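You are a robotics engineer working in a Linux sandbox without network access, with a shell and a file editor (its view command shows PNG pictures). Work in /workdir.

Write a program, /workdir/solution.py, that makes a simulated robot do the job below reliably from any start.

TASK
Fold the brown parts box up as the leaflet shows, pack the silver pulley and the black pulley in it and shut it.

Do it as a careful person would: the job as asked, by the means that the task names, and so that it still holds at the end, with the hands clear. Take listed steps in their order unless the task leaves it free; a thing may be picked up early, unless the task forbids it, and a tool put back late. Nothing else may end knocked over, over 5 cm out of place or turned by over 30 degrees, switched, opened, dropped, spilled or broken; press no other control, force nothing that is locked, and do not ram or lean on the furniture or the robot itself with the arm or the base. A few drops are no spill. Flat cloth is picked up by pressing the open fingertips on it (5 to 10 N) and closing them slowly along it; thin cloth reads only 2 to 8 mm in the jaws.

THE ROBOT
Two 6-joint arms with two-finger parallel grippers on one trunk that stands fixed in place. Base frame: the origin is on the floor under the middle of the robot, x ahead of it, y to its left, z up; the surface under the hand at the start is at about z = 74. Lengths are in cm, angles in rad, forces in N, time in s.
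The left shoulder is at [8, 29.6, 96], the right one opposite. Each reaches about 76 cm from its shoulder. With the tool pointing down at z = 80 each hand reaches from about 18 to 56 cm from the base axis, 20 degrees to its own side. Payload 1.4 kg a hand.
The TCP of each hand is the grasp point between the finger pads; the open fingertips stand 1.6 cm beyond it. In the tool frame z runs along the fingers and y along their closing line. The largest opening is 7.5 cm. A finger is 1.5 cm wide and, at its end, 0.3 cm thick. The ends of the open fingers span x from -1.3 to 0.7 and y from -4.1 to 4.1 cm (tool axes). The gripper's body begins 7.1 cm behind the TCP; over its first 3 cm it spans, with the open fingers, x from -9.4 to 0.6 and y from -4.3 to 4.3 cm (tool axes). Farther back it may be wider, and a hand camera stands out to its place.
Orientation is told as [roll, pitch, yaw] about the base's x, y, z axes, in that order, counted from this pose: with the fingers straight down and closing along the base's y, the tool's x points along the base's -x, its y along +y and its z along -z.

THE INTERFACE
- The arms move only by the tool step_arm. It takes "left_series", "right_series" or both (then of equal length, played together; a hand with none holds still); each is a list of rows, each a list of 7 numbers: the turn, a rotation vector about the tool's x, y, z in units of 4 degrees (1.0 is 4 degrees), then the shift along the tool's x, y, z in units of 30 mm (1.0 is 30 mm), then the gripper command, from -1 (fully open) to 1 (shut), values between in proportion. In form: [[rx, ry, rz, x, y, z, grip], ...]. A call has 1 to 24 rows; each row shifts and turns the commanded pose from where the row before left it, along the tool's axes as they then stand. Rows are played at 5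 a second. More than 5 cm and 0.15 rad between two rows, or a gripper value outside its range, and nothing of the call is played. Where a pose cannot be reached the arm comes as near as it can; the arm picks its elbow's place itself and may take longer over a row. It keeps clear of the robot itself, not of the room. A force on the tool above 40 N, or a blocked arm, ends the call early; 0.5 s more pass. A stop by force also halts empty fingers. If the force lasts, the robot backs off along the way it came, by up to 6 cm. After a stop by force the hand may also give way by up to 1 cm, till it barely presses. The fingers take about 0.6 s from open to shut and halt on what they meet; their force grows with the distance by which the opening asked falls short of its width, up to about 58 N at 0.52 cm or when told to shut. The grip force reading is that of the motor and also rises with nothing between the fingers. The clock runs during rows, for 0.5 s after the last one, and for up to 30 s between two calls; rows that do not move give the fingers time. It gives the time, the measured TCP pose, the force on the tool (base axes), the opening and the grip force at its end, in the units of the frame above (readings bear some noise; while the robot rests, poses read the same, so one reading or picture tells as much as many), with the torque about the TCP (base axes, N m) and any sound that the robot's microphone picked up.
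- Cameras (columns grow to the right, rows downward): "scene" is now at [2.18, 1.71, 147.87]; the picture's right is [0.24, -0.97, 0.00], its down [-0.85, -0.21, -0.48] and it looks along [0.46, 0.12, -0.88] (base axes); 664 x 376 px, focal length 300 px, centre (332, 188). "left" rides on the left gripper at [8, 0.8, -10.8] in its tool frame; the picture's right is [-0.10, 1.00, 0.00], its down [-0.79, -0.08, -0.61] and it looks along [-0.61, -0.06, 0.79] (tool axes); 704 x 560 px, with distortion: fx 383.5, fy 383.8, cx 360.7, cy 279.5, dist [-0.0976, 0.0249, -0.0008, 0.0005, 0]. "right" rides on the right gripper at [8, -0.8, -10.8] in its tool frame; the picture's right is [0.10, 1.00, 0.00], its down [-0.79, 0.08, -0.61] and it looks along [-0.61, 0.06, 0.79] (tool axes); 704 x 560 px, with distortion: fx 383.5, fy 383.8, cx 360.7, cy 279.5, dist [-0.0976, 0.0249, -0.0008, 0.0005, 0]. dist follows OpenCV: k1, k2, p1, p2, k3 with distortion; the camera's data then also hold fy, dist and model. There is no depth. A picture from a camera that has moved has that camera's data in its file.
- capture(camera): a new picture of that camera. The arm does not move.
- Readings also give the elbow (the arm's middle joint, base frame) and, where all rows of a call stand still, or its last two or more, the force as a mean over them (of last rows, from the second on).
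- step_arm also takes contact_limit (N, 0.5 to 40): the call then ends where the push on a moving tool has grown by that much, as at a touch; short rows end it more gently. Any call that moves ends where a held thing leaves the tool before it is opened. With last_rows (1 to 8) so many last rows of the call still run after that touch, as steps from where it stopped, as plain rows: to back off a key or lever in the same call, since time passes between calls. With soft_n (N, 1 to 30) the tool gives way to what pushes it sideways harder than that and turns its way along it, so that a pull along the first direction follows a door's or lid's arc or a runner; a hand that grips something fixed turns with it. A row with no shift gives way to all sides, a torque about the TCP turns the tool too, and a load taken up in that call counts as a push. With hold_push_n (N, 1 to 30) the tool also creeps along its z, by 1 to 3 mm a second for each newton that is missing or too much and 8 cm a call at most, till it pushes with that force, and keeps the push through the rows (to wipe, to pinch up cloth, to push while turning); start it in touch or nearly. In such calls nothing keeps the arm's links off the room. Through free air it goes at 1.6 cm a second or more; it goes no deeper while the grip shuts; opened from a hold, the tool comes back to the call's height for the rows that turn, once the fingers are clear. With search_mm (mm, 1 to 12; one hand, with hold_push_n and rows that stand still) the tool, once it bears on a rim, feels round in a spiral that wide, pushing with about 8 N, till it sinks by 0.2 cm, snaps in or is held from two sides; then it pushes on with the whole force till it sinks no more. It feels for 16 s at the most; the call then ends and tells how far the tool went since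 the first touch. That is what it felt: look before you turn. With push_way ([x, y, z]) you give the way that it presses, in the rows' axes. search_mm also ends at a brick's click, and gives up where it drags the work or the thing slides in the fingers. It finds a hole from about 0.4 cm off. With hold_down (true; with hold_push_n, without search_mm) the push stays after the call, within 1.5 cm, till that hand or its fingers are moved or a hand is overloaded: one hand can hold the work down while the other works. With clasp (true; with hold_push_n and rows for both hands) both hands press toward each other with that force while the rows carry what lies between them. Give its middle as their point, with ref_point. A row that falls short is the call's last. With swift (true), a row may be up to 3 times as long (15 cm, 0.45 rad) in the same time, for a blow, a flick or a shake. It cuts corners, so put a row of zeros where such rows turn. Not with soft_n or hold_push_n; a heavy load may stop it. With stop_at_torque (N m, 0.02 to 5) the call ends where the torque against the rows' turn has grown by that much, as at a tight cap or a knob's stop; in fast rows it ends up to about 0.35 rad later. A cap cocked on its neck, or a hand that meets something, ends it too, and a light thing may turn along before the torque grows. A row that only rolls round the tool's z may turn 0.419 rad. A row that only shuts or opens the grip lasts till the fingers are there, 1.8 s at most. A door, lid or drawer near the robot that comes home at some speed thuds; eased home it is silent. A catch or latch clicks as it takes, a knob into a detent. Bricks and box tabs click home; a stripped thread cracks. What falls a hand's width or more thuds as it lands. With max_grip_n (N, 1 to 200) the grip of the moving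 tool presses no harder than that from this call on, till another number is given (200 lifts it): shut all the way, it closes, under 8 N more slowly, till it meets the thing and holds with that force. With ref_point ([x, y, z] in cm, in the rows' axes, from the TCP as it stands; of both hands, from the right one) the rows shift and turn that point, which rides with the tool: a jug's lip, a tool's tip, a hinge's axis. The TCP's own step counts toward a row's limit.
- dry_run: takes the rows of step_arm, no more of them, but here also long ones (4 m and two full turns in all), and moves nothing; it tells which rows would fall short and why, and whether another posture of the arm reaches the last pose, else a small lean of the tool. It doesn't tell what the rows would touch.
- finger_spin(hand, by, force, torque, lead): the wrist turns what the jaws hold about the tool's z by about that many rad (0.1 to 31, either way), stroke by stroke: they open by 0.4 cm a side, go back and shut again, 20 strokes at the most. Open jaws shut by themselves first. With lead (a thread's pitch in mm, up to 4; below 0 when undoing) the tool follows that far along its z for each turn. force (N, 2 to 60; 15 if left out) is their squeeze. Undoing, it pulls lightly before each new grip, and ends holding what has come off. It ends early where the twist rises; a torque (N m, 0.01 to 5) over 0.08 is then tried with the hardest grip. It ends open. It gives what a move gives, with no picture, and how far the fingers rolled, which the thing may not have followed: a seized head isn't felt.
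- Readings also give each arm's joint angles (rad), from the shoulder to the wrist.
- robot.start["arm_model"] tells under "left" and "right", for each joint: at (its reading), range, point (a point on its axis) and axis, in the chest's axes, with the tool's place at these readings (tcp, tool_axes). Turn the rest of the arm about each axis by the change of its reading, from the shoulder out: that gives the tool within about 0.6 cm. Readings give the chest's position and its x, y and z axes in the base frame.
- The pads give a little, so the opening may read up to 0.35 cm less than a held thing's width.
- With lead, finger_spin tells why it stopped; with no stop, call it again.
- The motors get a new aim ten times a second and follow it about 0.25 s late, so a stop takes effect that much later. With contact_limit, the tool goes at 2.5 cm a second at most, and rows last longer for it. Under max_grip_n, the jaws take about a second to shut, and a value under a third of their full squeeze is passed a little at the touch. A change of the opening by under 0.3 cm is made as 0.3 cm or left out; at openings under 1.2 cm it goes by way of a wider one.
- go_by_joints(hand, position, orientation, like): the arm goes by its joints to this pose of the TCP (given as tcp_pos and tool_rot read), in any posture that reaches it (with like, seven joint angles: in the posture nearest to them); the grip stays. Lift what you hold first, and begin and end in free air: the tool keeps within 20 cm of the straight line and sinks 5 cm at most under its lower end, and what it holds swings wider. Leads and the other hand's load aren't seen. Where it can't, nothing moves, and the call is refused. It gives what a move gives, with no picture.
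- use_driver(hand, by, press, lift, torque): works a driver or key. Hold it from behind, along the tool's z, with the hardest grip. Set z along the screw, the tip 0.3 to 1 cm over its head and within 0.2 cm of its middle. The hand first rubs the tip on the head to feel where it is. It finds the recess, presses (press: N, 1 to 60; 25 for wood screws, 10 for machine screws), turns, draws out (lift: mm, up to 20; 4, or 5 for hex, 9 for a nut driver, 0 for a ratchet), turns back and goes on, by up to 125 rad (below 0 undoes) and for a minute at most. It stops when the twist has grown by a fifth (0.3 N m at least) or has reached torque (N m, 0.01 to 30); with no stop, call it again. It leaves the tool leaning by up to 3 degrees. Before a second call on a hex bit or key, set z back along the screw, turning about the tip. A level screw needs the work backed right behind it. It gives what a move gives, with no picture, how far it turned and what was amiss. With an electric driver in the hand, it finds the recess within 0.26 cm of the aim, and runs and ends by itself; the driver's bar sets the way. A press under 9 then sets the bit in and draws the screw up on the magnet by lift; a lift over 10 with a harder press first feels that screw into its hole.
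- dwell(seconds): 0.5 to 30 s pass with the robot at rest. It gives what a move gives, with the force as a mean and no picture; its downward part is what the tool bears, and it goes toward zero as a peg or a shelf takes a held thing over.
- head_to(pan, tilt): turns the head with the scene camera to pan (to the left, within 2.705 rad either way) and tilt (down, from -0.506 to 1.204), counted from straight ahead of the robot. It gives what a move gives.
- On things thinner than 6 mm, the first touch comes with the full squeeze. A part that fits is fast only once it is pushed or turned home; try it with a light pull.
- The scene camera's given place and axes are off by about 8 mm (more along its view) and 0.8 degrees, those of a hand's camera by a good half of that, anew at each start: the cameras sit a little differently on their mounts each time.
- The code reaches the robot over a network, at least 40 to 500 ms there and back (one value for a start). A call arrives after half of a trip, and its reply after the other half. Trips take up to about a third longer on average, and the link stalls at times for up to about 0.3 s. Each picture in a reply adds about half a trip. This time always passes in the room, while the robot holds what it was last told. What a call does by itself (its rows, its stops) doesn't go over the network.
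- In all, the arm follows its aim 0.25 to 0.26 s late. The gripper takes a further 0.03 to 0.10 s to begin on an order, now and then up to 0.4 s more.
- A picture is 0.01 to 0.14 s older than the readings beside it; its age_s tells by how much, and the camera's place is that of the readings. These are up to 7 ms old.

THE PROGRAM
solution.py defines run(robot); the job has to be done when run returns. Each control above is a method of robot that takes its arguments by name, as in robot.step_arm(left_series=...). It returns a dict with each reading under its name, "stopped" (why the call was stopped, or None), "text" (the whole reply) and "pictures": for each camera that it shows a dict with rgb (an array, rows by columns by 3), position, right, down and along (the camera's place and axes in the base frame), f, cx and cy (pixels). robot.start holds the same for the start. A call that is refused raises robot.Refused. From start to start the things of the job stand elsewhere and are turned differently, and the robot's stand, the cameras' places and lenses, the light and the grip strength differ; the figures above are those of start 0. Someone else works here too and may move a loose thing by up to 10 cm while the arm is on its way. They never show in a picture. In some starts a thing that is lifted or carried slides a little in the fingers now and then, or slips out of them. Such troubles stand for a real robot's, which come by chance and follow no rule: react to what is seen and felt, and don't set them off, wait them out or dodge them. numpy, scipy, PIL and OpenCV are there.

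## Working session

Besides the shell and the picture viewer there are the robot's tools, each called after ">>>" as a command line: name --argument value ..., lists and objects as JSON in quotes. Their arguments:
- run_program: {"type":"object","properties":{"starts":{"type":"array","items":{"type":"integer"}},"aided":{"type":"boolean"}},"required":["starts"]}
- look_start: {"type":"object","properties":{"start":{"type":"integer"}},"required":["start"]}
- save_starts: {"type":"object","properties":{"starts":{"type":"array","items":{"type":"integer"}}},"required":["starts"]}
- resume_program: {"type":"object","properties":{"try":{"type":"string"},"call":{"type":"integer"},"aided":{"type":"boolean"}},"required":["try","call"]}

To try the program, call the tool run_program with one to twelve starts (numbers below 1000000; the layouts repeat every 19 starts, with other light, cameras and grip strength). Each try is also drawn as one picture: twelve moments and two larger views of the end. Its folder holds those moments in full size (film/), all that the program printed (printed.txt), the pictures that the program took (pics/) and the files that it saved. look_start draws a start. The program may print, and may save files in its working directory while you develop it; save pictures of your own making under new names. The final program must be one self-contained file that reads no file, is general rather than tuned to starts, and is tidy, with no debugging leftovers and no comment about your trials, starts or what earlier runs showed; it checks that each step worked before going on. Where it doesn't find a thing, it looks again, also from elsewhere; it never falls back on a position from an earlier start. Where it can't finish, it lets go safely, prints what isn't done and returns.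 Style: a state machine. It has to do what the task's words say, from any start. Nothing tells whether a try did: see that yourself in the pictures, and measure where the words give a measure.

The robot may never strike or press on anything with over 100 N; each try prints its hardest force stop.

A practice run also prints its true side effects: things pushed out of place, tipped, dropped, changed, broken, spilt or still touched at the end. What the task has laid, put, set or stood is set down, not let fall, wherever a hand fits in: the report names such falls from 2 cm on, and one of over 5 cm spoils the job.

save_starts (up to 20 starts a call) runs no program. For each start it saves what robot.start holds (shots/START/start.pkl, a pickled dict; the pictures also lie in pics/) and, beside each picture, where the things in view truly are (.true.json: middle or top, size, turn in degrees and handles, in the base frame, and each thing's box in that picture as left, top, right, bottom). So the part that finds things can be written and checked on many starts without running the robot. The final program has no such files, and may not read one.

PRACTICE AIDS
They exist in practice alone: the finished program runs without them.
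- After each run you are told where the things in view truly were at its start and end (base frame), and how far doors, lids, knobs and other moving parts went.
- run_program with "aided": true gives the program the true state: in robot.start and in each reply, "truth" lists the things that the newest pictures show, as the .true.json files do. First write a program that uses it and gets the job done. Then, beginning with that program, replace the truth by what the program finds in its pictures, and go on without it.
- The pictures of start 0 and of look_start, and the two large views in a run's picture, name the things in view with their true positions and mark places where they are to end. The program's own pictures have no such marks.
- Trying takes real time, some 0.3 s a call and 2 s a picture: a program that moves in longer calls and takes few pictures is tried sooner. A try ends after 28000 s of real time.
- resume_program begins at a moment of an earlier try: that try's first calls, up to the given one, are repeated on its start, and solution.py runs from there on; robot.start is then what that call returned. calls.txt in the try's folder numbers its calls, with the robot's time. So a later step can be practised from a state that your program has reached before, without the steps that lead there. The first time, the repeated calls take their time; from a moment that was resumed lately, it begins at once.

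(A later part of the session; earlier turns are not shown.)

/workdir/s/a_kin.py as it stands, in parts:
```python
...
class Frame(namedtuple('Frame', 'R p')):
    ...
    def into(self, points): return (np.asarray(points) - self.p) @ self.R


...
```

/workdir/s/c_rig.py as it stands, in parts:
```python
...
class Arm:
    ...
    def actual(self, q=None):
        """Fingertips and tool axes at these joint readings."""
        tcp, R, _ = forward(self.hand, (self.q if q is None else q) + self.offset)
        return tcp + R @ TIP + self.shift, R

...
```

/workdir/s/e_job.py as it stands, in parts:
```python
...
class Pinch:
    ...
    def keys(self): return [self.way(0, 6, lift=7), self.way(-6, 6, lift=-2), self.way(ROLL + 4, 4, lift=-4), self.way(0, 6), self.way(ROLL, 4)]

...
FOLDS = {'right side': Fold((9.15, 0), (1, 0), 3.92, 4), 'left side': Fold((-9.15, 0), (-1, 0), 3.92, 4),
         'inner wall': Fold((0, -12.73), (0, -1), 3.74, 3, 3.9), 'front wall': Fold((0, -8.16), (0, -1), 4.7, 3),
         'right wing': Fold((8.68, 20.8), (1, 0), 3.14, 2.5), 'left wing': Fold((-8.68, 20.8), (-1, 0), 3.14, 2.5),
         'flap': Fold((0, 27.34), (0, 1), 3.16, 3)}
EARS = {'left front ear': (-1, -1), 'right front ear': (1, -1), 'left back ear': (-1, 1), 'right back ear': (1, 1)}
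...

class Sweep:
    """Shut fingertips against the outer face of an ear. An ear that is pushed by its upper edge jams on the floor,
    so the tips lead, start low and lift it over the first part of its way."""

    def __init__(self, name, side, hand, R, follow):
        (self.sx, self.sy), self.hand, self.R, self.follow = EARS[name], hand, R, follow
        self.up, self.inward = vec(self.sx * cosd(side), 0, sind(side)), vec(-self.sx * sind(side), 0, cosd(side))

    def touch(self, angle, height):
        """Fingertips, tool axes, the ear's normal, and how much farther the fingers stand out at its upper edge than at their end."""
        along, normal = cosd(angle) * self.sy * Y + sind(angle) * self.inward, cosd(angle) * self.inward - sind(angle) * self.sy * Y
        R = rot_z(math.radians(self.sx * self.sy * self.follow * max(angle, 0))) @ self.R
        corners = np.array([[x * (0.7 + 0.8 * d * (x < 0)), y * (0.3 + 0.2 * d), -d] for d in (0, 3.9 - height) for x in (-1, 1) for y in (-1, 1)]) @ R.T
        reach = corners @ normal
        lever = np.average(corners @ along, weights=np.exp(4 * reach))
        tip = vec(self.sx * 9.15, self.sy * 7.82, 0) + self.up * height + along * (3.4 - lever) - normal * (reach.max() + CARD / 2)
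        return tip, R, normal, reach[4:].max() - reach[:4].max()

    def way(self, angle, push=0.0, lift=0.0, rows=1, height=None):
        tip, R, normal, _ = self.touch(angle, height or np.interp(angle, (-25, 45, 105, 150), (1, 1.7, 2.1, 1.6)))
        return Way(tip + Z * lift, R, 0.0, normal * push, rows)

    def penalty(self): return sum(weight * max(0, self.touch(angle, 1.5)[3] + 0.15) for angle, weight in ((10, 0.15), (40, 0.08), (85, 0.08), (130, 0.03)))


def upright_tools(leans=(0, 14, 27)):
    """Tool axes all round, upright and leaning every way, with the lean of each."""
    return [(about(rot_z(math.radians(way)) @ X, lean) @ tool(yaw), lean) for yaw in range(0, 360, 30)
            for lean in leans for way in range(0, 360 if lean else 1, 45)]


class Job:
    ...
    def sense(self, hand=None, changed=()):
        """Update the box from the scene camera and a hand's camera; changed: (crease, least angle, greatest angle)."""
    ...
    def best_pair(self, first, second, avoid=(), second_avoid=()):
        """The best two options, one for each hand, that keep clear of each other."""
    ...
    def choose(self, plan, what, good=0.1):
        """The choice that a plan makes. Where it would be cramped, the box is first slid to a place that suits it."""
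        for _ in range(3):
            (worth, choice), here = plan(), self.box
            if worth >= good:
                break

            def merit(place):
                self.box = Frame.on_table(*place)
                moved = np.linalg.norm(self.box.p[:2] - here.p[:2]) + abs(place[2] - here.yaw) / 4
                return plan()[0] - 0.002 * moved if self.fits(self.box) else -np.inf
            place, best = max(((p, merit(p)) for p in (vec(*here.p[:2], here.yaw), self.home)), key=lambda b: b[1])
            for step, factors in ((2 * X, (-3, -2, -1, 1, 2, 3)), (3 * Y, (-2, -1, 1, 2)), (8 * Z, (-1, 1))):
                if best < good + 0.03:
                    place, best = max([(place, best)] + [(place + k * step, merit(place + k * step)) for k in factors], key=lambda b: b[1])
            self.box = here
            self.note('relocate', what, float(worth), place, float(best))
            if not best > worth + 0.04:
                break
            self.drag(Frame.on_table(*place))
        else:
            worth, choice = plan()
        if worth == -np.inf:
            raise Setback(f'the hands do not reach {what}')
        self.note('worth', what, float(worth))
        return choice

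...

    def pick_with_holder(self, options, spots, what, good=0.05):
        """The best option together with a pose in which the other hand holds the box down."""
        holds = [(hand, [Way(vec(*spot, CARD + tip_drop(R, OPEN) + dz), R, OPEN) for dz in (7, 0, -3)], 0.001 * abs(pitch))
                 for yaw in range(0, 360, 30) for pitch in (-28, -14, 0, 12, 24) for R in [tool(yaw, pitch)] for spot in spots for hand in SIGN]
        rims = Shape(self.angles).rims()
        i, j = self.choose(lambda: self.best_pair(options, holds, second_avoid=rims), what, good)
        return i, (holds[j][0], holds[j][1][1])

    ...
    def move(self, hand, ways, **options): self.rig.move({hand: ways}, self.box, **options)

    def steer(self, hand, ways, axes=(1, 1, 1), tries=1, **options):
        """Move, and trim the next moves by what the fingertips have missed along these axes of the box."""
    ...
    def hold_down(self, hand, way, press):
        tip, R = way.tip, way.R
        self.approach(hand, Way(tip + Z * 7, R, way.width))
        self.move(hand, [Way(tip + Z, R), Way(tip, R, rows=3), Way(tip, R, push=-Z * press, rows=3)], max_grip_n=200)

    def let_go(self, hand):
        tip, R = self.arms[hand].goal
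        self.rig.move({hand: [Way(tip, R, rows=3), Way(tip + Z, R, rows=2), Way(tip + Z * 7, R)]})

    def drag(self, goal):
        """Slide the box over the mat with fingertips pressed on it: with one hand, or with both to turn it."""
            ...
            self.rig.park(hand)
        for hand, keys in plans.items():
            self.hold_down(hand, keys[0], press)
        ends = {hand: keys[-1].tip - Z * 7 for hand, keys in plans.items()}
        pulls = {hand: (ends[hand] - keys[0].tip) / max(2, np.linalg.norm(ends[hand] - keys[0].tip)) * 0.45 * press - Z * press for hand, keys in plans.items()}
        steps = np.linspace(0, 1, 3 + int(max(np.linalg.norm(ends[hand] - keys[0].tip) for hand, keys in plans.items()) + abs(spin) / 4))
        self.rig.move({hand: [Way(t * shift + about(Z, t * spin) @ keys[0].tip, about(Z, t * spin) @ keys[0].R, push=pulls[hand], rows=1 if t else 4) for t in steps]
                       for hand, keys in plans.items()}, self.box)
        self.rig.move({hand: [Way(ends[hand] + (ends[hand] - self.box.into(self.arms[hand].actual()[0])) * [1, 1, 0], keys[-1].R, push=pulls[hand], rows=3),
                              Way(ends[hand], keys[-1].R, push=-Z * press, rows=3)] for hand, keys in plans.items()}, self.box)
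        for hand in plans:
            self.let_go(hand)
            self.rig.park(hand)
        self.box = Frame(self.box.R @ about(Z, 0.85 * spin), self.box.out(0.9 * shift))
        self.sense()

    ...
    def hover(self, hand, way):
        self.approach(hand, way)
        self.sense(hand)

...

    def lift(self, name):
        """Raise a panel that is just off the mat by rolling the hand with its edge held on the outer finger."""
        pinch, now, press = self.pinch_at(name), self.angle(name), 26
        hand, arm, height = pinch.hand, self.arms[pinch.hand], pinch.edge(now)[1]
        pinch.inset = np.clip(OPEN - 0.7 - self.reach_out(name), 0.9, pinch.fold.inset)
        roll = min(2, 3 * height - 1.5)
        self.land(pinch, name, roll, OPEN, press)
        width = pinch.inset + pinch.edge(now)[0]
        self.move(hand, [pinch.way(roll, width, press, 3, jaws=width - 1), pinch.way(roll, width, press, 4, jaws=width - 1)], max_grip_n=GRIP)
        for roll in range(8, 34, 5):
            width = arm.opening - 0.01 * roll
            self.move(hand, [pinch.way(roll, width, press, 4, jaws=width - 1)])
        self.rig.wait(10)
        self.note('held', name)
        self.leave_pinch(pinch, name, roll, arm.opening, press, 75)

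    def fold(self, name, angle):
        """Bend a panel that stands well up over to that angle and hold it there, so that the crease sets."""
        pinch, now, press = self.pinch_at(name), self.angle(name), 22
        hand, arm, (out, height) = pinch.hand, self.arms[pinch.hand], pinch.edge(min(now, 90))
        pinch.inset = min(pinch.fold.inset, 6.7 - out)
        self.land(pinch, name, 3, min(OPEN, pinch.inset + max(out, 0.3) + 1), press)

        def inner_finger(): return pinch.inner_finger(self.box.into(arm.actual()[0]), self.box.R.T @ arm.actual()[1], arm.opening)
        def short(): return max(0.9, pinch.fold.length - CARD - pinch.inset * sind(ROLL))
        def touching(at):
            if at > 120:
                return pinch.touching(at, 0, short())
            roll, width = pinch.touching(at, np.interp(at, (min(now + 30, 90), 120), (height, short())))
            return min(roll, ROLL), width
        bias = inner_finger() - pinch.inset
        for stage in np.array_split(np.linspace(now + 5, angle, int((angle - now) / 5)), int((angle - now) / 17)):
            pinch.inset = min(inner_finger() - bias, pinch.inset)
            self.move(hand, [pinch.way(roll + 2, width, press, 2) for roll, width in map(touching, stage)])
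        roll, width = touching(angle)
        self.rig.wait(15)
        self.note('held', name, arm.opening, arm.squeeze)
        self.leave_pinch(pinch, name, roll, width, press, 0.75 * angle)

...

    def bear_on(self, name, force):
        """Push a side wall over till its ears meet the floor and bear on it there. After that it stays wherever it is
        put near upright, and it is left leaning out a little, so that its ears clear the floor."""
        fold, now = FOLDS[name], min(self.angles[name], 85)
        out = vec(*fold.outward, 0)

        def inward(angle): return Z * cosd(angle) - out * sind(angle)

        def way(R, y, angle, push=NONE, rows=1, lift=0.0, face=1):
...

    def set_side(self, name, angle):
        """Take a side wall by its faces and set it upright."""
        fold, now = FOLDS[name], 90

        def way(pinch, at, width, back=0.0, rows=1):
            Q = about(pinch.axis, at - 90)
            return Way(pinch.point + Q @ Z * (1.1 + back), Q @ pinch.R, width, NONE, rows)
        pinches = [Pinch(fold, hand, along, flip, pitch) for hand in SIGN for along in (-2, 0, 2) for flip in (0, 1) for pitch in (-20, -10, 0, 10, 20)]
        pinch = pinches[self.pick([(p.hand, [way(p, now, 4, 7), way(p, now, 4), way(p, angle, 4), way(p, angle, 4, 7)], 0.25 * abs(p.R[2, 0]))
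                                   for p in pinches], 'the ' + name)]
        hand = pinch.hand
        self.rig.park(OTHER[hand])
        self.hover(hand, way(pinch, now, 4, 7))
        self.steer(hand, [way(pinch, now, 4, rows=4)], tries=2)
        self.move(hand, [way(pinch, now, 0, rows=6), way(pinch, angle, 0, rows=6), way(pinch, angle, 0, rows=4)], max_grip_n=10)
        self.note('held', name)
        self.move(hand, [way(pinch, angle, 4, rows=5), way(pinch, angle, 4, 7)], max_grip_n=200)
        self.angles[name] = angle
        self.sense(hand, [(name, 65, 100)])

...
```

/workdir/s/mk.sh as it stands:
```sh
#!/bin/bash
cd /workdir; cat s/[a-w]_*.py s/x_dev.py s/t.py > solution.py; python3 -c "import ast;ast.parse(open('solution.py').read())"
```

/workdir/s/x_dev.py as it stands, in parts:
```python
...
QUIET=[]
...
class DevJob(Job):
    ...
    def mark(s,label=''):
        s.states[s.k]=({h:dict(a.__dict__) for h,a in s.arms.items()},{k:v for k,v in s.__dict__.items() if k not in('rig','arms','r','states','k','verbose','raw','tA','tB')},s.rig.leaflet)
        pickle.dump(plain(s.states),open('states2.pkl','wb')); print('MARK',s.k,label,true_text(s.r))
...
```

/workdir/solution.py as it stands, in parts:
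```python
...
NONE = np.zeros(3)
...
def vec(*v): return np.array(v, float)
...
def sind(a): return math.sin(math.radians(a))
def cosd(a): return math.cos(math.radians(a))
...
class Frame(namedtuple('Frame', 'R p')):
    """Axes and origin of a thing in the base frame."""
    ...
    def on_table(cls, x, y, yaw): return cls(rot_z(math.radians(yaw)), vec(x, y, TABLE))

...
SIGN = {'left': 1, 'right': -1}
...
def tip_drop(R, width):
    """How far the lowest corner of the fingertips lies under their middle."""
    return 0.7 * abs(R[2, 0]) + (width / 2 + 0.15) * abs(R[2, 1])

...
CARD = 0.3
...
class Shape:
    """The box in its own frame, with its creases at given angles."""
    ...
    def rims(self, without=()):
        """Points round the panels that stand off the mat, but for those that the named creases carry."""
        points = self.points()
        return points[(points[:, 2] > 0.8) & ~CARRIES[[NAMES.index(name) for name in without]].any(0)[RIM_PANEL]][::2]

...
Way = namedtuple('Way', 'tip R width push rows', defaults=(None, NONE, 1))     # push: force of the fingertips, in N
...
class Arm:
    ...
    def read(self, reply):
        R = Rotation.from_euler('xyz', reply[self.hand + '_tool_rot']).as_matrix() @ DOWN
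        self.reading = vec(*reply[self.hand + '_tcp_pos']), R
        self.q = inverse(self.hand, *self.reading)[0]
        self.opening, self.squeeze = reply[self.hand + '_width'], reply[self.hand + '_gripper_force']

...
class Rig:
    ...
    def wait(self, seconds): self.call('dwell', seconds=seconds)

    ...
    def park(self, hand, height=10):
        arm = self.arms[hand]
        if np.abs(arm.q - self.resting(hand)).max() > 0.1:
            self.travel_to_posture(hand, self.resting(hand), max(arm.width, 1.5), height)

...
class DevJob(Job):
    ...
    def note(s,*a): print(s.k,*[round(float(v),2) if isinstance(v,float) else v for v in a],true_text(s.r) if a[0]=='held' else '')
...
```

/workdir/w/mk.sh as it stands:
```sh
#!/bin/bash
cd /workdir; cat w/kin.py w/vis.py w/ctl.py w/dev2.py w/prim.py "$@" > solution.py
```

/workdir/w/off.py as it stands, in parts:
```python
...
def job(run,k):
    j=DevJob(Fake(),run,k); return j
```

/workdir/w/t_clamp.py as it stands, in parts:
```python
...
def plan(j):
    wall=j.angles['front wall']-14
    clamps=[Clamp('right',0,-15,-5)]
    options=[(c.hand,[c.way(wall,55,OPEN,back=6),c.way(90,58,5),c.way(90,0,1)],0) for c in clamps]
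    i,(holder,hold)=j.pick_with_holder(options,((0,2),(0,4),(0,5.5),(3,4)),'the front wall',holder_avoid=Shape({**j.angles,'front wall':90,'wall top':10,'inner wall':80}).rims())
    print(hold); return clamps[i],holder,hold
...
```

>>> resume_program --try "106_start6" --call 643 --aided true

```text
start 6: the program crashed; ended at 1665 s after 11 calls; force stops 0; side effects: none; picture: runs/108_start6/film.png
truly, at the start (base frame, cm): brown parts box middle [34.8, 3.3, 74.1], turned -19.0 degrees; silver pulley middle [51.8, -10.0, 75.3], turned 134.0 degrees; brown parts box inside top [34.9, 3.5, 74.3], turned -19.0 degrees; black pulley middle [29.3, -18.9, 75.3], turned 109.0 degrees; brown parts box left back ear middle [27.6, 16.4, 74.1], turned to 0.0 degrees (shut 90.0, open 0.0); brown parts box back wall middle [38.1, 12.9, 74.1], turned to -0.0 degrees (shut 90.0, open 0.0); brown parts box left side middle [24.3, 6.9, 74.1], turned to 0.0 degrees (shut 90.0, open 0.0); brown parts box left lid wing middle [31.7, 25.5, 74.1], turned to 0.0 degrees (shut 90.0, open 0.0); brown parts box lid middle [41.2, 22.0, 74.1], turned to 0.0 degrees (shut 90.0, open 0.0); brown parts box inner wall middle [30.1, -10.5, 74.1], turned to 0.0 degrees (shut 90.0, open 0.0); brown parts box right back ear middle [48.6, 9.3, 74.1], turned to 0.0 degrees (shut 90.0, open 0.0); brown parts box left front ear middle [21.0, -2.8, 74.1], turned to 0.0 degrees (shut 90.0, open 0.0); brown parts box wall top middle [30.8, -8.4, 74.1], turned to 0.0 degrees (shut 90.0, open 0.0); brown parts box front wall middle [31.6, -6.3, 74.1], turned to -0.0 degrees (shut 90.0, open 0.0); brown parts box right side middle [45.3, -0.3, 74.1], turned to 0.0 degrees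 (shut 90.0, open 0.0); brown parts box right lid wing middle [50.9, 19.0, 74.1], turned to 0.0 degrees (shut 90.0, open 0.0)
truly, at the end (base frame, cm): brown parts box middle [38.6, 7.5, 74.2], turned 0.0 degrees; silver pulley middle [51.8, -10.0, 75.3], turned 133.0 degrees; brown parts box inside top [38.6, 7.7, 74.3], turned 0.0 degrees; black pulley middle [29.3, -18.9, 75.3], turned 109.0 degrees; brown parts box right lid wing middle [48.6, 27.4, 74.9], turned to 29.6 degrees (shut 90.0, open 0.0); brown parts box lid middle [38.7, 27.2, 74.1], turned to 0.0 degrees (shut 90.0, open 0.0); brown parts box lid flap middle [38.7, 34.6, 75.7], turned to 99.8 degrees (shut 90.0, open 0.0); brown parts box right back ear middle [45.5, 15.2, 76.0], turned to 93.3 degrees (shut 90.0, open 0.0); brown parts box back wall middle [38.6, 17.6, 74.2], turned to -0.0 degrees (shut 90.0, open 0.0); brown parts box left lid wing middle [29.9, 27.5, 75.6], turned to 87.0 degrees (shut 90.0, open 0.0); brown parts box left back ear middle [31.8, 15.4, 76.0], turned to 87.4 degrees (shut 90.0, open 0.0); brown parts box right side middle [47.7, 7.5, 76.1], turned to 91.9 degrees (shut 90.0, open 0.0); brown parts box left side middle [29.5, 7.5, 76.1], turned to 91.9 degrees (shut 90.0, open 0.0); leaflet middle [71.7, 10.3, 87.3], turned -97.0 degrees; brown parts box inner wall middle [38.6, 0.0, 76.2], turned to 96.4 degrees (shut 90.0, open 0.0); brown parts box wall top middle [38.6, -0.4, 78.1], turned to 82.4 degrees (shut 90.0, open 0.0)
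truly, parts that move: brown parts box left back ear turns from 90 (shut) to 0 (open) degrees: 0 at the start, 0 to 87.4 on the way, 87.4 at the end; brown parts box back wall turns from 90 (shut) to 0 (open) degrees: -0 at the start, -0.1 to -0 on the way, -0 at the end; brown parts box left side turns from 90 (shut) to 0 (open) degrees: 0 at the start, 0 to 91.9 on the way, 91.9 at the end; brown parts box left lid wing turns from 90 (shut) to 0 (open) degrees: 0 at the start, 0 to 87.2 on the way, 87 at the end; brown parts box lid turns from 90 (shut) to 0 (open) degrees: 0 at the start, 0 to 0.1 on the way, 0 at the end; brown parts box inner wall turns from 90 (shut) to 0 (open) degrees: 0 at the start, 0 to 96.4 on the way, 96.4 at the end; brown parts box right back ear turns from 90 (shut) to 0 (open) degrees: 0 at the start, 0 to 93.3 on the way, 93.3 at the end; brown parts box left front ear turns from 90 (shut) to 0 (open) degrees: 0 at the start, 0 to 0 on the way, 0 at the end
orth the right wing 0.22 
643 pinch right wing left [ 8.68 23.3   0.3 ] 0.0 
  see 646 left [-0.16  0.28 -0.38] 364/0.61 561/0.43 BAD RS 88 true 92
  647 l to [ 8.51 23.3   0.39] err [-0.45 -0.28 -0.47] [-0.3  1.4 -0.1] w7.5/7.5 g0.1 F [ 4. -1. 26.] RW=22 B(40.4,7.7,74.2,-2.0,0)
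  648 l to [ 8.19 23.3   0.38] err [-0.5  -0.28 -0.45] [-0.   1.4 -0.1] w6.8/5.9 g14.0 F [ 3. -0. 25.] RW=22 B(40.4,7.7,74.2,-2.0,0)
  649 l to [ 8.08 23.3   0.77] err [-0.69 -0.26 -0.47] [-0.2  1.7 -0.1] w6.3/5.7 g8.3 F [ 3. -0. 26.] RW=38 B(40.3,7.7,74.2,-2.0,0)
  650 l to [ 7.79 23.3   1.  ] err [-0.61 -0.32 -0.46] [-0.2  1.7 -0.1] w5.8/5.2 g10.3 F [ 4.  0. 25.] RW=49 B(40.3,7.7,74.2,-2.0,0)
  651 l to [ 7.46 23.3   1.17] err [-0.49 -0.36 -0.46] [-0.3  1.4 -0.2] w5.2/4.7 g7.0 F [ 2. -0. 22.] RW=59 B(40.2,7.6,74.2,-1.0,0)
  652 l to [ 7.05 23.3   1.27] err [-0.13 -0.32 -0.42] [-0.4  0.6 -0.1] w4.1/4.0 g2.4 F [ 5.  1. 16.] RW=60 B(40.0,7.4,74.2,0.0,0)
  653 l to [ 6.46 23.3   1.2 ] err [ 0.31 -0.45 -0.37] [-0.6  0.2 -0.3] w3.0/2.8 g0.5 F [ 5.  0. 11.] RW=51 B(39.5,7.1,74.2,2.0,0)
   NOTE 654 stopped in row 4 (left hand): the arm was blocked (hand on something outside); the commanded pose is now the measured one
  654 l to [ 5.87 23.3   1.02] err [ 1.79 -0.42  0.89] [-0.2 -3.8 -0.5] w2.6/1.6 g0.1 F [ 1.  1. -0.] RW=30 B(38.6,7.5,74.2,0.0,0)
Traceback (most recent call last):
  File "solution.py", line 1221, in run
    j.lift('right wing'); j.mark('lift')
    ~~~~~~^^^^^^^^^^^^^^
  File "solution.py", line 955, in lift
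    self.move(hand, [pinch.way(roll, width, press, 4, jaws=width - 1)])
    ~~~~~~~~~^^^^^^^^^^^^^^^^^^^^^^^^^^^^^^^^^^^^^^^^^^^^^^^^^^^^^^^^^^
  File "solution.py", line 816, in move
    def move(self, hand, ways, **options): self.rig.move({hand: ways}, self.box, **options)
                                           ~~~~~~~~~~~~~^^^^^^^^^^^^^^^^^^^^^^^^^^^^^^^^^^^
  File "solution.py", line 325, in move
    self.play(tracks, **options)
    ~~~~~~~~~^^^^^^^^^^^^^^^^^^^
  File "solution.py", line 349, in play
    raise Setback(f'the move was cut short ({reply["stopped"] or "out of reach"})')
<run_path>.Setback: the move was cut short (stopped in row 4 (left hand): the arm was blocked (hand on something outside); the commanded pose is now the measured one)
```

```bash
cd /workdir; cp -r s s_bak108; python3 - <<'EOF'
s=open('s/e_job.py').read()
def sub(a,b,new):
    global s
    i=s.index(a); k=s.index(b,i); s=s[:i]+new+s[k:]
old=open('/workdir/runs/106_start6/solution.py').read()
sub("    def lift(self, name):","    def fold(self",old[old.index("    def lift(self, name):"):old.index("    def fold(self")])
s=s.replace("GRIP=10\n","")
s=s.replace('''class Sweep:''','''def finger_corners(R, depth):
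    """Corners of the shut fingers that far behind their end, from the middle of their end."""
    return np.array([[x * (0.7 + 0.8 * depth * (x < 0)), y * (0.3 + 0.2 * depth), -depth] for x in (-1, 1) for y in (-1, 1)]) @ R.T


class Thumb:
    """Shut fingertips that push a panel over: with their side against its edge, and past upright with their end on its face."""
    SHORT = 0.9

    def __init__(self, fold, hand, R, along):
        self.length, self.hand, self.R, self.out = fold.length, hand, R, vec(*fold.outward, 0)
        self.point = vec(*fold.point, CARD / 2) + along * np.cross(self.out, Z)
        self.lead = [float(-(finger_corners(R, depth) @ self.out).min()) for depth in (0, self.SHORT)]
        self.overhang = (self.lead[1] - self.lead[0]) / self.SHORT

    def normal(self, angle): return Z * cosd(angle) - self.out * sind(angle)

    def way(self, angle, push=NONE, rows=1, lift=0.0, aside=0.0):
        radial = self.out * cosd(angle) + Z * sind(angle)
        touch = self.point + self.length * radial - self.SHORT * (Z if angle < 90 else radial) - self.normal(angle) * CARD / 2
        tip = touch + self.out * (aside + np.interp(angle, (80, 110), self.lead[::-1]))
        return Way(vec(*tip[:2], max(tip[2], 0) + tip_drop(self.R, 0) + lift), self.R, 0.0, push, rows)


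class Sweep:''')
sub("    def bear_on(self, name, force):","    def set_side",'''    def push_over(self, name, angle, spots):
        """Hold the box down with one hand and push a panel over to that angle with the other. Both stay there."""
        fold, now = FOLDS[name], min(self.angles[name], 85)
        thumbs = [Thumb(fold, hand, R, along) for R, _ in upright_tools((0, 12, 22)) for along in np.linspace(-1, 1, 3) * fold.slack for hand in SIGN]
        thumbs = [t for t in thumbs if t.overhang < 0.3]
        options = [(t.hand, [t.way(now, lift=6, aside=1.2), t.way(now, aside=1.2), t.way(angle), t.way(angle, lift=-3)],
                    0.1 * max(t.overhang, -0.1) + 0.1 * abs(t.R[2, 2] + 1)) for t in thumbs]
        i, (holder, hold) = self.pick_with_holder(options, spots, 'the ' + name, Shape(self.angles).rims(without=[name]))
        thumb, hand = thumbs[i], thumbs[i].hand
        self.note('thumb', hand, thumb.point, thumb.overhang, thumb.R[:, 0], thumb.R[:, 2], hold.tip)
        self.rig.park(hand)
        self.hold_down(holder, hold, 20)
        self.hover(hand, thumb.way(now, lift=6, aside=1.2))
        self.steer(hand, [thumb.way(now, rows=5, aside=1.2)], tries=2, max_grip_n=200)

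        def push(at): return -thumb.out * np.interp(at, (25, 75), (5, 0)) + thumb.normal(at) * 4 * min(1, (at - now + 10) / 40)
        self.move(hand, [thumb.way(now, -thumb.out * np.interp(now, (25, 75), (7, 0)), 4)])
        for stage in np.array_split(np.arange(angle, now, -5.0)[::-1], max(1, int((angle - now) / 28))):
            self.steer(hand, [thumb.way(a, push(a)) for a in stage], axes=Z + np.abs(thumb.out) * (stage[0] > 75))
        return thumb, holder

    def set_crease(self, name, angle):
        """Bend a panel of the lid far over and hold it there, so that it stays upright."""
        thumb, holder = self.push_over(name, angle, [(x, y) for x in (-4, 0, 4) for y in (16, 20, 23)])
        self.move(thumb.hand, [thumb.way(angle, thumb.normal(angle) * 6, 3)])
        self.rig.wait(15)
        self.note('held', name)
        self.move(thumb.hand, [thumb.way(a) for a in np.linspace(angle, 70, 10)] + [thumb.way(70, lift=6)])
        self.let_go(holder)
        self.sense(thumb.hand, [(name, 0, 115)])

    def bear_on(self, name, force):
        """Push a side wall over till its ears meet the floor and bear on it there. After that it stays wherever it is
        put near upright, and it is left leaning out a little, so that its ears clear the floor."""
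        thumb, holder = self.push_over(name, 130, [(x, y) for x in (-3, 0, 3) for y in (-4, 0, 4)])
        hand, out, way = thumb.hand, thumb.out, thumb.way
        self.move(hand, [way(a, -(Z + out * slant) * f, 4) for a, f, slant in ((133, 8, 0.6), (138, 14, 0.5), (144, force * 0.85, 0.4), (150, force, 0.3))])
        self.rig.wait(15)
        self.note('held')
        self.move(hand, [way(145, -Z * 4 - out * 3, 5)] + [way(a) for a in np.linspace(135, 70, 8)] + [way(70, lift=3)])
        behind = -CARD - thumb.lead[0] - (finger_corners(thumb.R, thumb.SHORT) @ out).max()
        self.move(hand, [way(125, lift=3.5, aside=behind), way(125, rows=4, aside=behind)])
        for stage in np.array_split(np.linspace(110, 66, 9), 3):
            self.steer(hand, [way(a, out, aside=behind) for a in stage])
        self.note('held')
        self.move(hand, [way(125, rows=4, aside=behind), way(125, lift=6, aside=behind)])
        self.let_go(holder)
        self.angles.update({ear: -30 for ear in EARS if ear.startswith(name[:4])})
        self.sense(hand, [(name, 60, 100)] + [(ear, -60, 10) for ear in EARS if ear.startswith(name[:4])])

''')
s=s.replace("def pick_with_holder(self, options, spots, what, good=0.05):","def pick_with_holder(self, options, spots, what, avoid=(), good=0.05):").replace("self.best_pair(options, holds, second_avoid=rims)","self.best_pair(options, holds, avoid, rims)")
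s=s.replace("corners = np.array([[x * (0.7 + 0.8 * d * (x < 0)), y * (0.3 + 0.2 * d), -d] for d in (0, 3.9 - height) for x in (-1, 1) for y in (-1, 1)]) @ R.T","corners = np.r_[finger_corners(R, 0), finger_corners(R, 3.9 - height)]")
open('s/e_job.py','w').write(s)
EOF
cat > w/e.py <<'EOF'
exec(open('/workdir/w/off.py').read())
j=job('106',643); j.rig.park=lambda h:0; j.note=lambda *a:0
class Stop(Exception): pass
def table(op,xs=(36,39,42,45),ys=(-12,-8,-4,0,4,8),yaw=0):
    def ch(plan,what,good=0):
        print(what,'   y:',ys)
        for x in xs:
            row=[]
            for y in ys: j.box=Frame.on_table(x,y,yaw); row.append(plan()[0])
            print('  x',x,np.array(row))
        raise Stop
    j.choose=ch
    try: op()
    except Stop: pass
t=time.time()
j.angles.update({'left wing':0,'right wing':18,'flap':0}); table(lambda:j.set_crease('right wing',160))
j.angles.update({'left wing':18,'right wing':95}); table(lambda:j.set_crease('left wing',160))
j.angles.update({'left wing':95,'flap':18}); table(lambda:j.set_crease('flap',170))
j.angles=dict.fromkeys(j.angles,0.); j.angles['right side']=15; table(lambda:j.bear_on('right side',22),ys=(0,4,8,12))
j.angles['right side']=81; j.angles['left side']=15; table(lambda:j.bear_on('left side',22),ys=(0,4,8,12))
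print(time.time()-t)
EOF
python3 w/e.py
```

```text
the right wing    y: (-12, -8, -4, 0, 4, 8)
  x 36 [0.18 0.18 0.18 0.18 0.18 0.11]
  x 39 [0.17 0.17 0.17 0.16 0.14 -inf]
  x 42 [0.17 0.17 0.17 0.16 0.14 -inf]
  x 45 [ 0.07  0.13  0.13  0.13 -0.12  -inf]
the left wing    y: (-12, -8, -4, 0, 4, 8)
  x 36 [-inf -inf -inf -inf -inf -inf]
  x 39 [ -inf -0.14 -0.12 -0.12  -inf  -inf]
  x 42 [ 0.1   0.1   0.1   0.1   0.1  -0.08]
  x 45 [0.12 0.12 0.12 0.12 0.1  -inf]
the flap    y: (-12, -8, -4, 0, 4, 8)
  x 36 [ 0.19  0.19  0.19  0.19  0.19 -0.1 ]
  x 39 [0.19 0.19 0.19 0.19 0.15 -inf]
  x 42 [0.19 0.19 0.19 0.19 0.09 -inf]
  x 45 [0.19 0.19 0.19 0.11 -inf -inf]
the right side    y: (0, 4, 8, 12)
  x 36 [0.18 0.19 0.18 0.19]
  x 39 [0.14 0.15 0.17 0.17]
  x 42 [0.1  0.14 0.16 0.16]
  x 45 [ -inf  -inf  -inf -0.04]
the left side    y: (0, 4, 8, 12)
  x 36 [-inf -inf -inf -inf]
  x 39 [-0.09 -0.09 -0.09 -0.09]
  x 42 [0.16 0.16 0.16 0.11]
  x 45 [0.19 0.19 0.2  0.2 ]
20.976324319839478
```

```bash
cd /workdir; python3 - <<'EOF'
s=open('s/e_job.py').read()
def sub(a,b,new):
    global s
    i=s.index(a); k=s.index(b,i); s=s[:i]+new+s[k:]
sub("        self.rig.move({hand: [Way(ends[hand] + (ends[hand]","        for hand in plans:",'''        for _ in range(3):
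            for hand in plans:
                pulls[hand] = pulls[hand] + np.clip((ends[hand] - self.box.into(self.arms[hand].actual()[0])) * [2.5, 2.5, 0], -3, 3)
            self.rig.move({hand: [Way(ends[hand], keys[-1].R, push=pulls[hand], rows=4)] for hand, keys in plans.items()}, self.box)
        self.rig.move({hand: [Way(ends[hand], keys[-1].R, push=-Z * press / 2, rows=3)] for hand, keys in plans.items()}, self.box)
''')
open('s/e_job.py','w').write(s)
EOF
cat > s/t.py <<'EOF'
def run(robot):
    j=DevJob(robot,'106',643); QUIET[:]='LBE','RBE','LS','RS','LFE','RFE','FW','WT','IW','FL','LW'
    j.verbose=True
    j.drag(Frame.on_table(42,1,6)); j.mark('drag'); j.verbose=2
    j.set_crease('right wing',160); j.mark('rw')
EOF
sh s/mk.sh
```

```text
(no output)
```

>>> resume_program --try "106_start6" --call 643 --aided true

```text
start 6: the program crashed; ended at 1699 s after 18 calls; force stops 0; side effects: pk box lid is still touched; picture: runs/109_start6/film.png
truly, at the start (base frame, cm): brown parts box middle [34.8, 3.3, 74.1], turned -19.0 degrees; silver pulley middle [51.8, -10.0, 75.3], turned 134.0 degrees; brown parts box inside top [34.9, 3.5, 74.3], turned -19.0 degrees; black pulley middle [29.3, -18.9, 75.3], turned 109.0 degrees; brown parts box left back ear middle [27.6, 16.4, 74.1], turned to 0.0 degrees (shut 90.0, open 0.0); brown parts box back wall middle [38.1, 12.9, 74.1], turned to -0.0 degrees (shut 90.0, open 0.0); brown parts box left side middle [24.3, 6.9, 74.1], turned to 0.0 degrees (shut 90.0, open 0.0); brown parts box left lid wing middle [31.7, 25.5, 74.1], turned to 0.0 degrees (shut 90.0, open 0.0); brown parts box lid middle [41.2, 22.0, 74.1], turned to 0.0 degrees (shut 90.0, open 0.0); brown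 parts box inner wall middle [30.1, -10.5, 74.1], turned to 0.0 degrees (shut 90.0, open 0.0); brown parts box right back ear middle [48.6, 9.3, 74.1], turned to 0.0 degrees (shut 90.0, open 0.0); brown parts box left front ear middle [21.0, -2.8, 74.1], turned to 0.0 degrees (shut 90.0, open 0.0); brown parts box wall top middle [30.8, -8.4, 74.1], turned to 0.0 degrees (shut 90.0, open 0.0); brown parts box front wall middle [31.6, -6.3, 74.1], turned to -0.0 degrees (shut 90.0, open 0.0); brown parts box right side middle [45.3, -0.3, 74.1], turned to 0.0 degrees (shut 90.0, open 0.0); brown parts box right lid wing middle [50.9, 19.0, 74.1], turned to 0.0 degrees (shut 90.0, open 0.0)
truly, at the end (base frame, cm): brown parts box middle [41.5, 2.4, 74.2], turned 4.0 degrees; brown parts box inside top [41.5, 2.5, 74.3], turned 4.0 degrees; brown parts box lid middle [40.2, 22.1, 74.1], turned to 0.0 degrees (shut 90.0, open 0.0); brown parts box back wall middle [40.8, 12.5, 74.2], turned to -0.0 degrees (shut 90.0, open 0.0); brown parts box left back ear middle [34.1, 9.8, 76.0], turned to 87.4 degrees (shut 90.0, open 0.0); brown parts box left lid wing middle [31.5, 21.8, 75.6], turned to 87.2 degrees (shut 90.0, open 0.0); brown parts box right back ear middle [47.8, 10.5, 76.0], turned to 93.3 degrees (shut 90.0, open 0.0); brown parts box right lid wing middle [50.3, 22.9, 74.7], turned to 21.6 degrees (shut 90.0, open 0.0); brown parts box lid flap middle [39.8, 29.4, 75.7], turned to 99.8 degrees (shut 90.0, open 0.0); brown parts box left side middle [32.4, 1.8, 76.1], turned to 91.9 degrees (shut 90.0, open 0.0); brown parts box right side middle [50.6, 2.9, 76.1], turned to 91.9 degrees (shut 90.0, open 0.0); leaflet middle [71.7, 10.3, 87.3], turned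 -97.0 degrees
truly, parts that move: brown parts box left back ear turns from 90 (shut) to 0 (open) degrees: 0 at the start, 0 to 87.4 on the way, 87.4 at the end; brown parts box back wall turns from 90 (shut) to 0 (open) degrees: -0 at the start, -0 to -0 on the way, -0 at the end; brown parts box left side turns from 90 (shut) to 0 (open) degrees: 0 at the start, 0 to 91.9 on the way, 91.9 at the end; brown parts box left lid wing turns from 90 (shut) to 0 (open) degrees: 0 at the start, 0 to 87.2 on the way, 87.2 at the end; brown parts box lid turns from 90 (shut) to 0 (open) degrees: 0 at the start, 0 to 0 on the way, 0 at the end; brown parts box inner wall turns from 90 (shut) to 0 (open) degrees: 0 at the start, 0 to 96.4 on the way, 96.4 at the end; brown parts box right back ear turns from 90 (shut) to 0 (open) degrees: 0 at the start, 0 to 93.3 on the way, 93.3 at the end; brown parts box left front ear turns from 90 (shut) to 0 (open) degrees: 0 at the start, 0 to 0 on the way, 0 at the end
r [ 0.11 -0.18 -0.23] [ 0.1 -0.3 -0.7] w7.5/7.5 g0.1 F [ 1.  4. 11.] RW=22 B(41.4,2.2,74.1,4.0,0)
  652 r to [-0.75 -9.22  0.6 ] err [-0.   -0.41 -0.22] [-1.4 -0.1 -0.3] w7.5/7.5 g0.2 F [-4.  1. 10.] RW=22 B(41.4,2.2,74.1,4.0,0)
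  653 l to [-0.72 12.98  0.3 ] err [ 0.22  0.05 -0.14] [ 0.4 -0.7 -0.5] w7.5/7.5 g0.0 F [ 2. -1.  6.] RW=22 B(41.4,2.2,74.1,4.0,0)
  653 r to [-0.75 -9.22  0.6 ] err [-0.11 -0.18 -0.05] [-0.9  0.1 -0.1] w7.5/7.5 g0.1 F [-2. -0.  6.] RW=22 B(41.4,2.2,74.1,4.0,0)
  see 658 None [0.03 0.01 0.  ] 553/0.61 BAD FL 94 true 100
MARK 658 drag RW=22 B(41.4,2.2,74.2,4.0,0)
658 worth the right wing 0.11 
658 thumb left [ 8.68 23.3   0.15] 0.1 [-0.87  0.46 -0.19] [-0.   -0.37 -0.93] [ 0.   16.    0.63] 
   NOTE 661 stopped in row 12 (right hand): the arm was blocked (hand on something outside); the commanded pose is now the measured one
Traceback (most recent call last):
  File "solution.py", line 1263, in run
    j.set_crease('right wing',160); j.mark('rw')
    ~~~~~~~~~~~~^^^^^^^^^^^^^^^^^^
  File "solution.py", line 1050, in set_crease
    thumb, holder = self.push_over(name, angle, [(x, y) for x in (-4, 0, 4) for y in (16, 20, 23)])
                    ~~~~~~~~~~~~~~^^^^^^^^^^^^^^^^^^^^^^^^^^^^^^^^^^^^^^^^^^^^^^^^^^^^^^^^^^^^^^^^^
  File "solution.py", line 1038, in push_over
    self.hold_down(holder, hold, 20)
    ~~~~~~~~~~~~~~^^^^^^^^^^^^^^^^^^
  File "solution.py", line 859, in hold_down
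    self.move(hand, [Way(tip + Z, R), Way(tip, R, rows=3), Way(tip, R, push=-Z * press, rows=3)], max_grip_n=200)
    ~~~~~~~~~^^^^^^^^^^^^^^^^^^^^^^^^^^^^^^^^^^^^^^^^^^^^^^^^^^^^^^^^^^^^^^^^^^^^^^^^^^^^^^^^^^^^^^^^^^^^^^^^^^^^
  File "solution.py", line 839, in move
    def move(self, hand, ways, **options): self.rig.move({hand: ways}, self.box, **options)
                                           ~~~~~~~~~~~~~^^^^^^^^^^^^^^^^^^^^^^^^^^^^^^^^^^^
  File "solution.py", line 325, in move
    self.play(tracks, **options)
    ~~~~~~~~~^^^^^^^^^^^^^^^^^^^
  File "solution.py", line 349, in play
    raise Setback(f'the move was cut short ({reply["stopped"] or "out of reach"})')
<run_path>.Setback: the move was cut short (stopped in row 12 (right hand): the arm was blocked (hand on something outside); the commanded pose is now the measured one)
```

```bash
cd /workdir; cut -c1-170 runs/109*/printed.txt | head -22
```

```text
643 drag 1 True 0.2 {'right': array([-3. , -2. ,  0.6]), 'left': array([ 0. , 20. ,  0.3])} 
  646 r to [-3.  -2.   0.6] err [-0.04 -0.37 -0.16] [-1.   0.2 -0.6] w7.5/7.5 g0.0 F [-1. -0. 10.] RW=22 B(40.4,7.7,74.1,-2.0,0)
  648 l to [ 0.  20.   0.3] err [ 0.   -0.18 -0.22] [0.4 0.  0.1] w7.5/7.5 g0.1 F [-1. -2. 10.] RW=22 B(40.4,7.7,74.1,-2.0,0)
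  649 l to [-0.72 12.98  0.3 ] err [ 0.16 -0.18 -0.19] [ 0.1 -0.5 -0.8] w7.5/7.5 g0.4 F [1. 4. 8.] RW=22 B(41.4,2.3,74.1,4.0,0)
  649 r to [-0.75 -9.22  0.6 ] err [-0.17 -0.52 -0.22] [-1.7  0.2 -0.4] w7.5/7.5 g0.0 F [-1.  4. 10.] RW=22 B(41.4,2.3,74.1,4.0,0)
  650 l to [-0.72 12.98  0.3 ] err [ 0.13 -0.22 -0.22] [ 0.1 -0.4 -0.7] w7.5/7.5 g0.0 F [-0.  5. 10.] RW=22 B(41.4,2.2,74.1,4.0,0)
  650 r to [-0.75 -9.22  0.6 ] err [-0.08 -0.5  -0.23] [-1.7  0.  -0.3] w7.5/7.5 g0.0 F [-2.  3. 10.] RW=22 B(41.4,2.2,74.1,4.0,0)
  651 l to [-0.72 12.98  0.3 ] err [ 0.13 -0.2  -0.22] [ 0.1 -0.4 -0.7] w7.5/7.5 g0.1 F [ 2.  3. 11.] RW=22 B(41.4,2.2,74.1,4.0,0)
  651 r to [-0.75 -9.22  0.6 ] err [-0.01 -0.43 -0.22] [-1.5 -0.1 -0.3] w7.5/7.5 g0.0 F [-2.  1. 10.] RW=22 B(41.4,2.2,74.1,4.0,0)
  652 l to [-0.72 12.98  0.3 ] err [ 0.11 -0.18 -0.23] [ 0.1 -0.3 -0.7] w7.5/7.5 g0.1 F [ 1.  4. 11.] RW=22 B(41.4,2.2,74.1,4.0,0)
  652 r to [-0.75 -9.22  0.6 ] err [-0.   -0.41 -0.22] [-1.4 -0.1 -0.3] w7.5/7.5 g0.2 F [-4.  1. 10.] RW=22 B(41.4,2.2,74.1,4.0,0)
  653 l to [-0.72 12.98  0.3 ] err [ 0.22  0.05 -0.14] [ 0.4 -0.7 -0.5] w7.5/7.5 g0.0 F [ 2. -1.  6.] RW=22 B(41.4,2.2,74.1,4.0,0)
  653 r to [-0.75 -9.22  0.6 ] err [-0.11 -0.18 -0.05] [-0.9  0.1 -0.1] w7.5/7.5 g0.1 F [-2. -0.  6.] RW=22 B(41.4,2.2,74.1,4.0,0)
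  see 658 None [0.03 0.01 0.  ] 553/0.61 BAD FL 94 true 100
MARK 658 drag RW=22 B(41.4,2.2,74.2,4.0,0)
658 worth the right wing 0.11 
658 thumb left [ 8.68 23.3   0.15] 0.1 [-0.87  0.46 -0.19] [-0.   -0.37 -0.93] [ 0.   16.    0.63] 
   NOTE 661 stopped in row 12 (right hand): the arm was blocked (hand on something outside); the commanded pose is now the measured one
Traceback (most recent call last):
```

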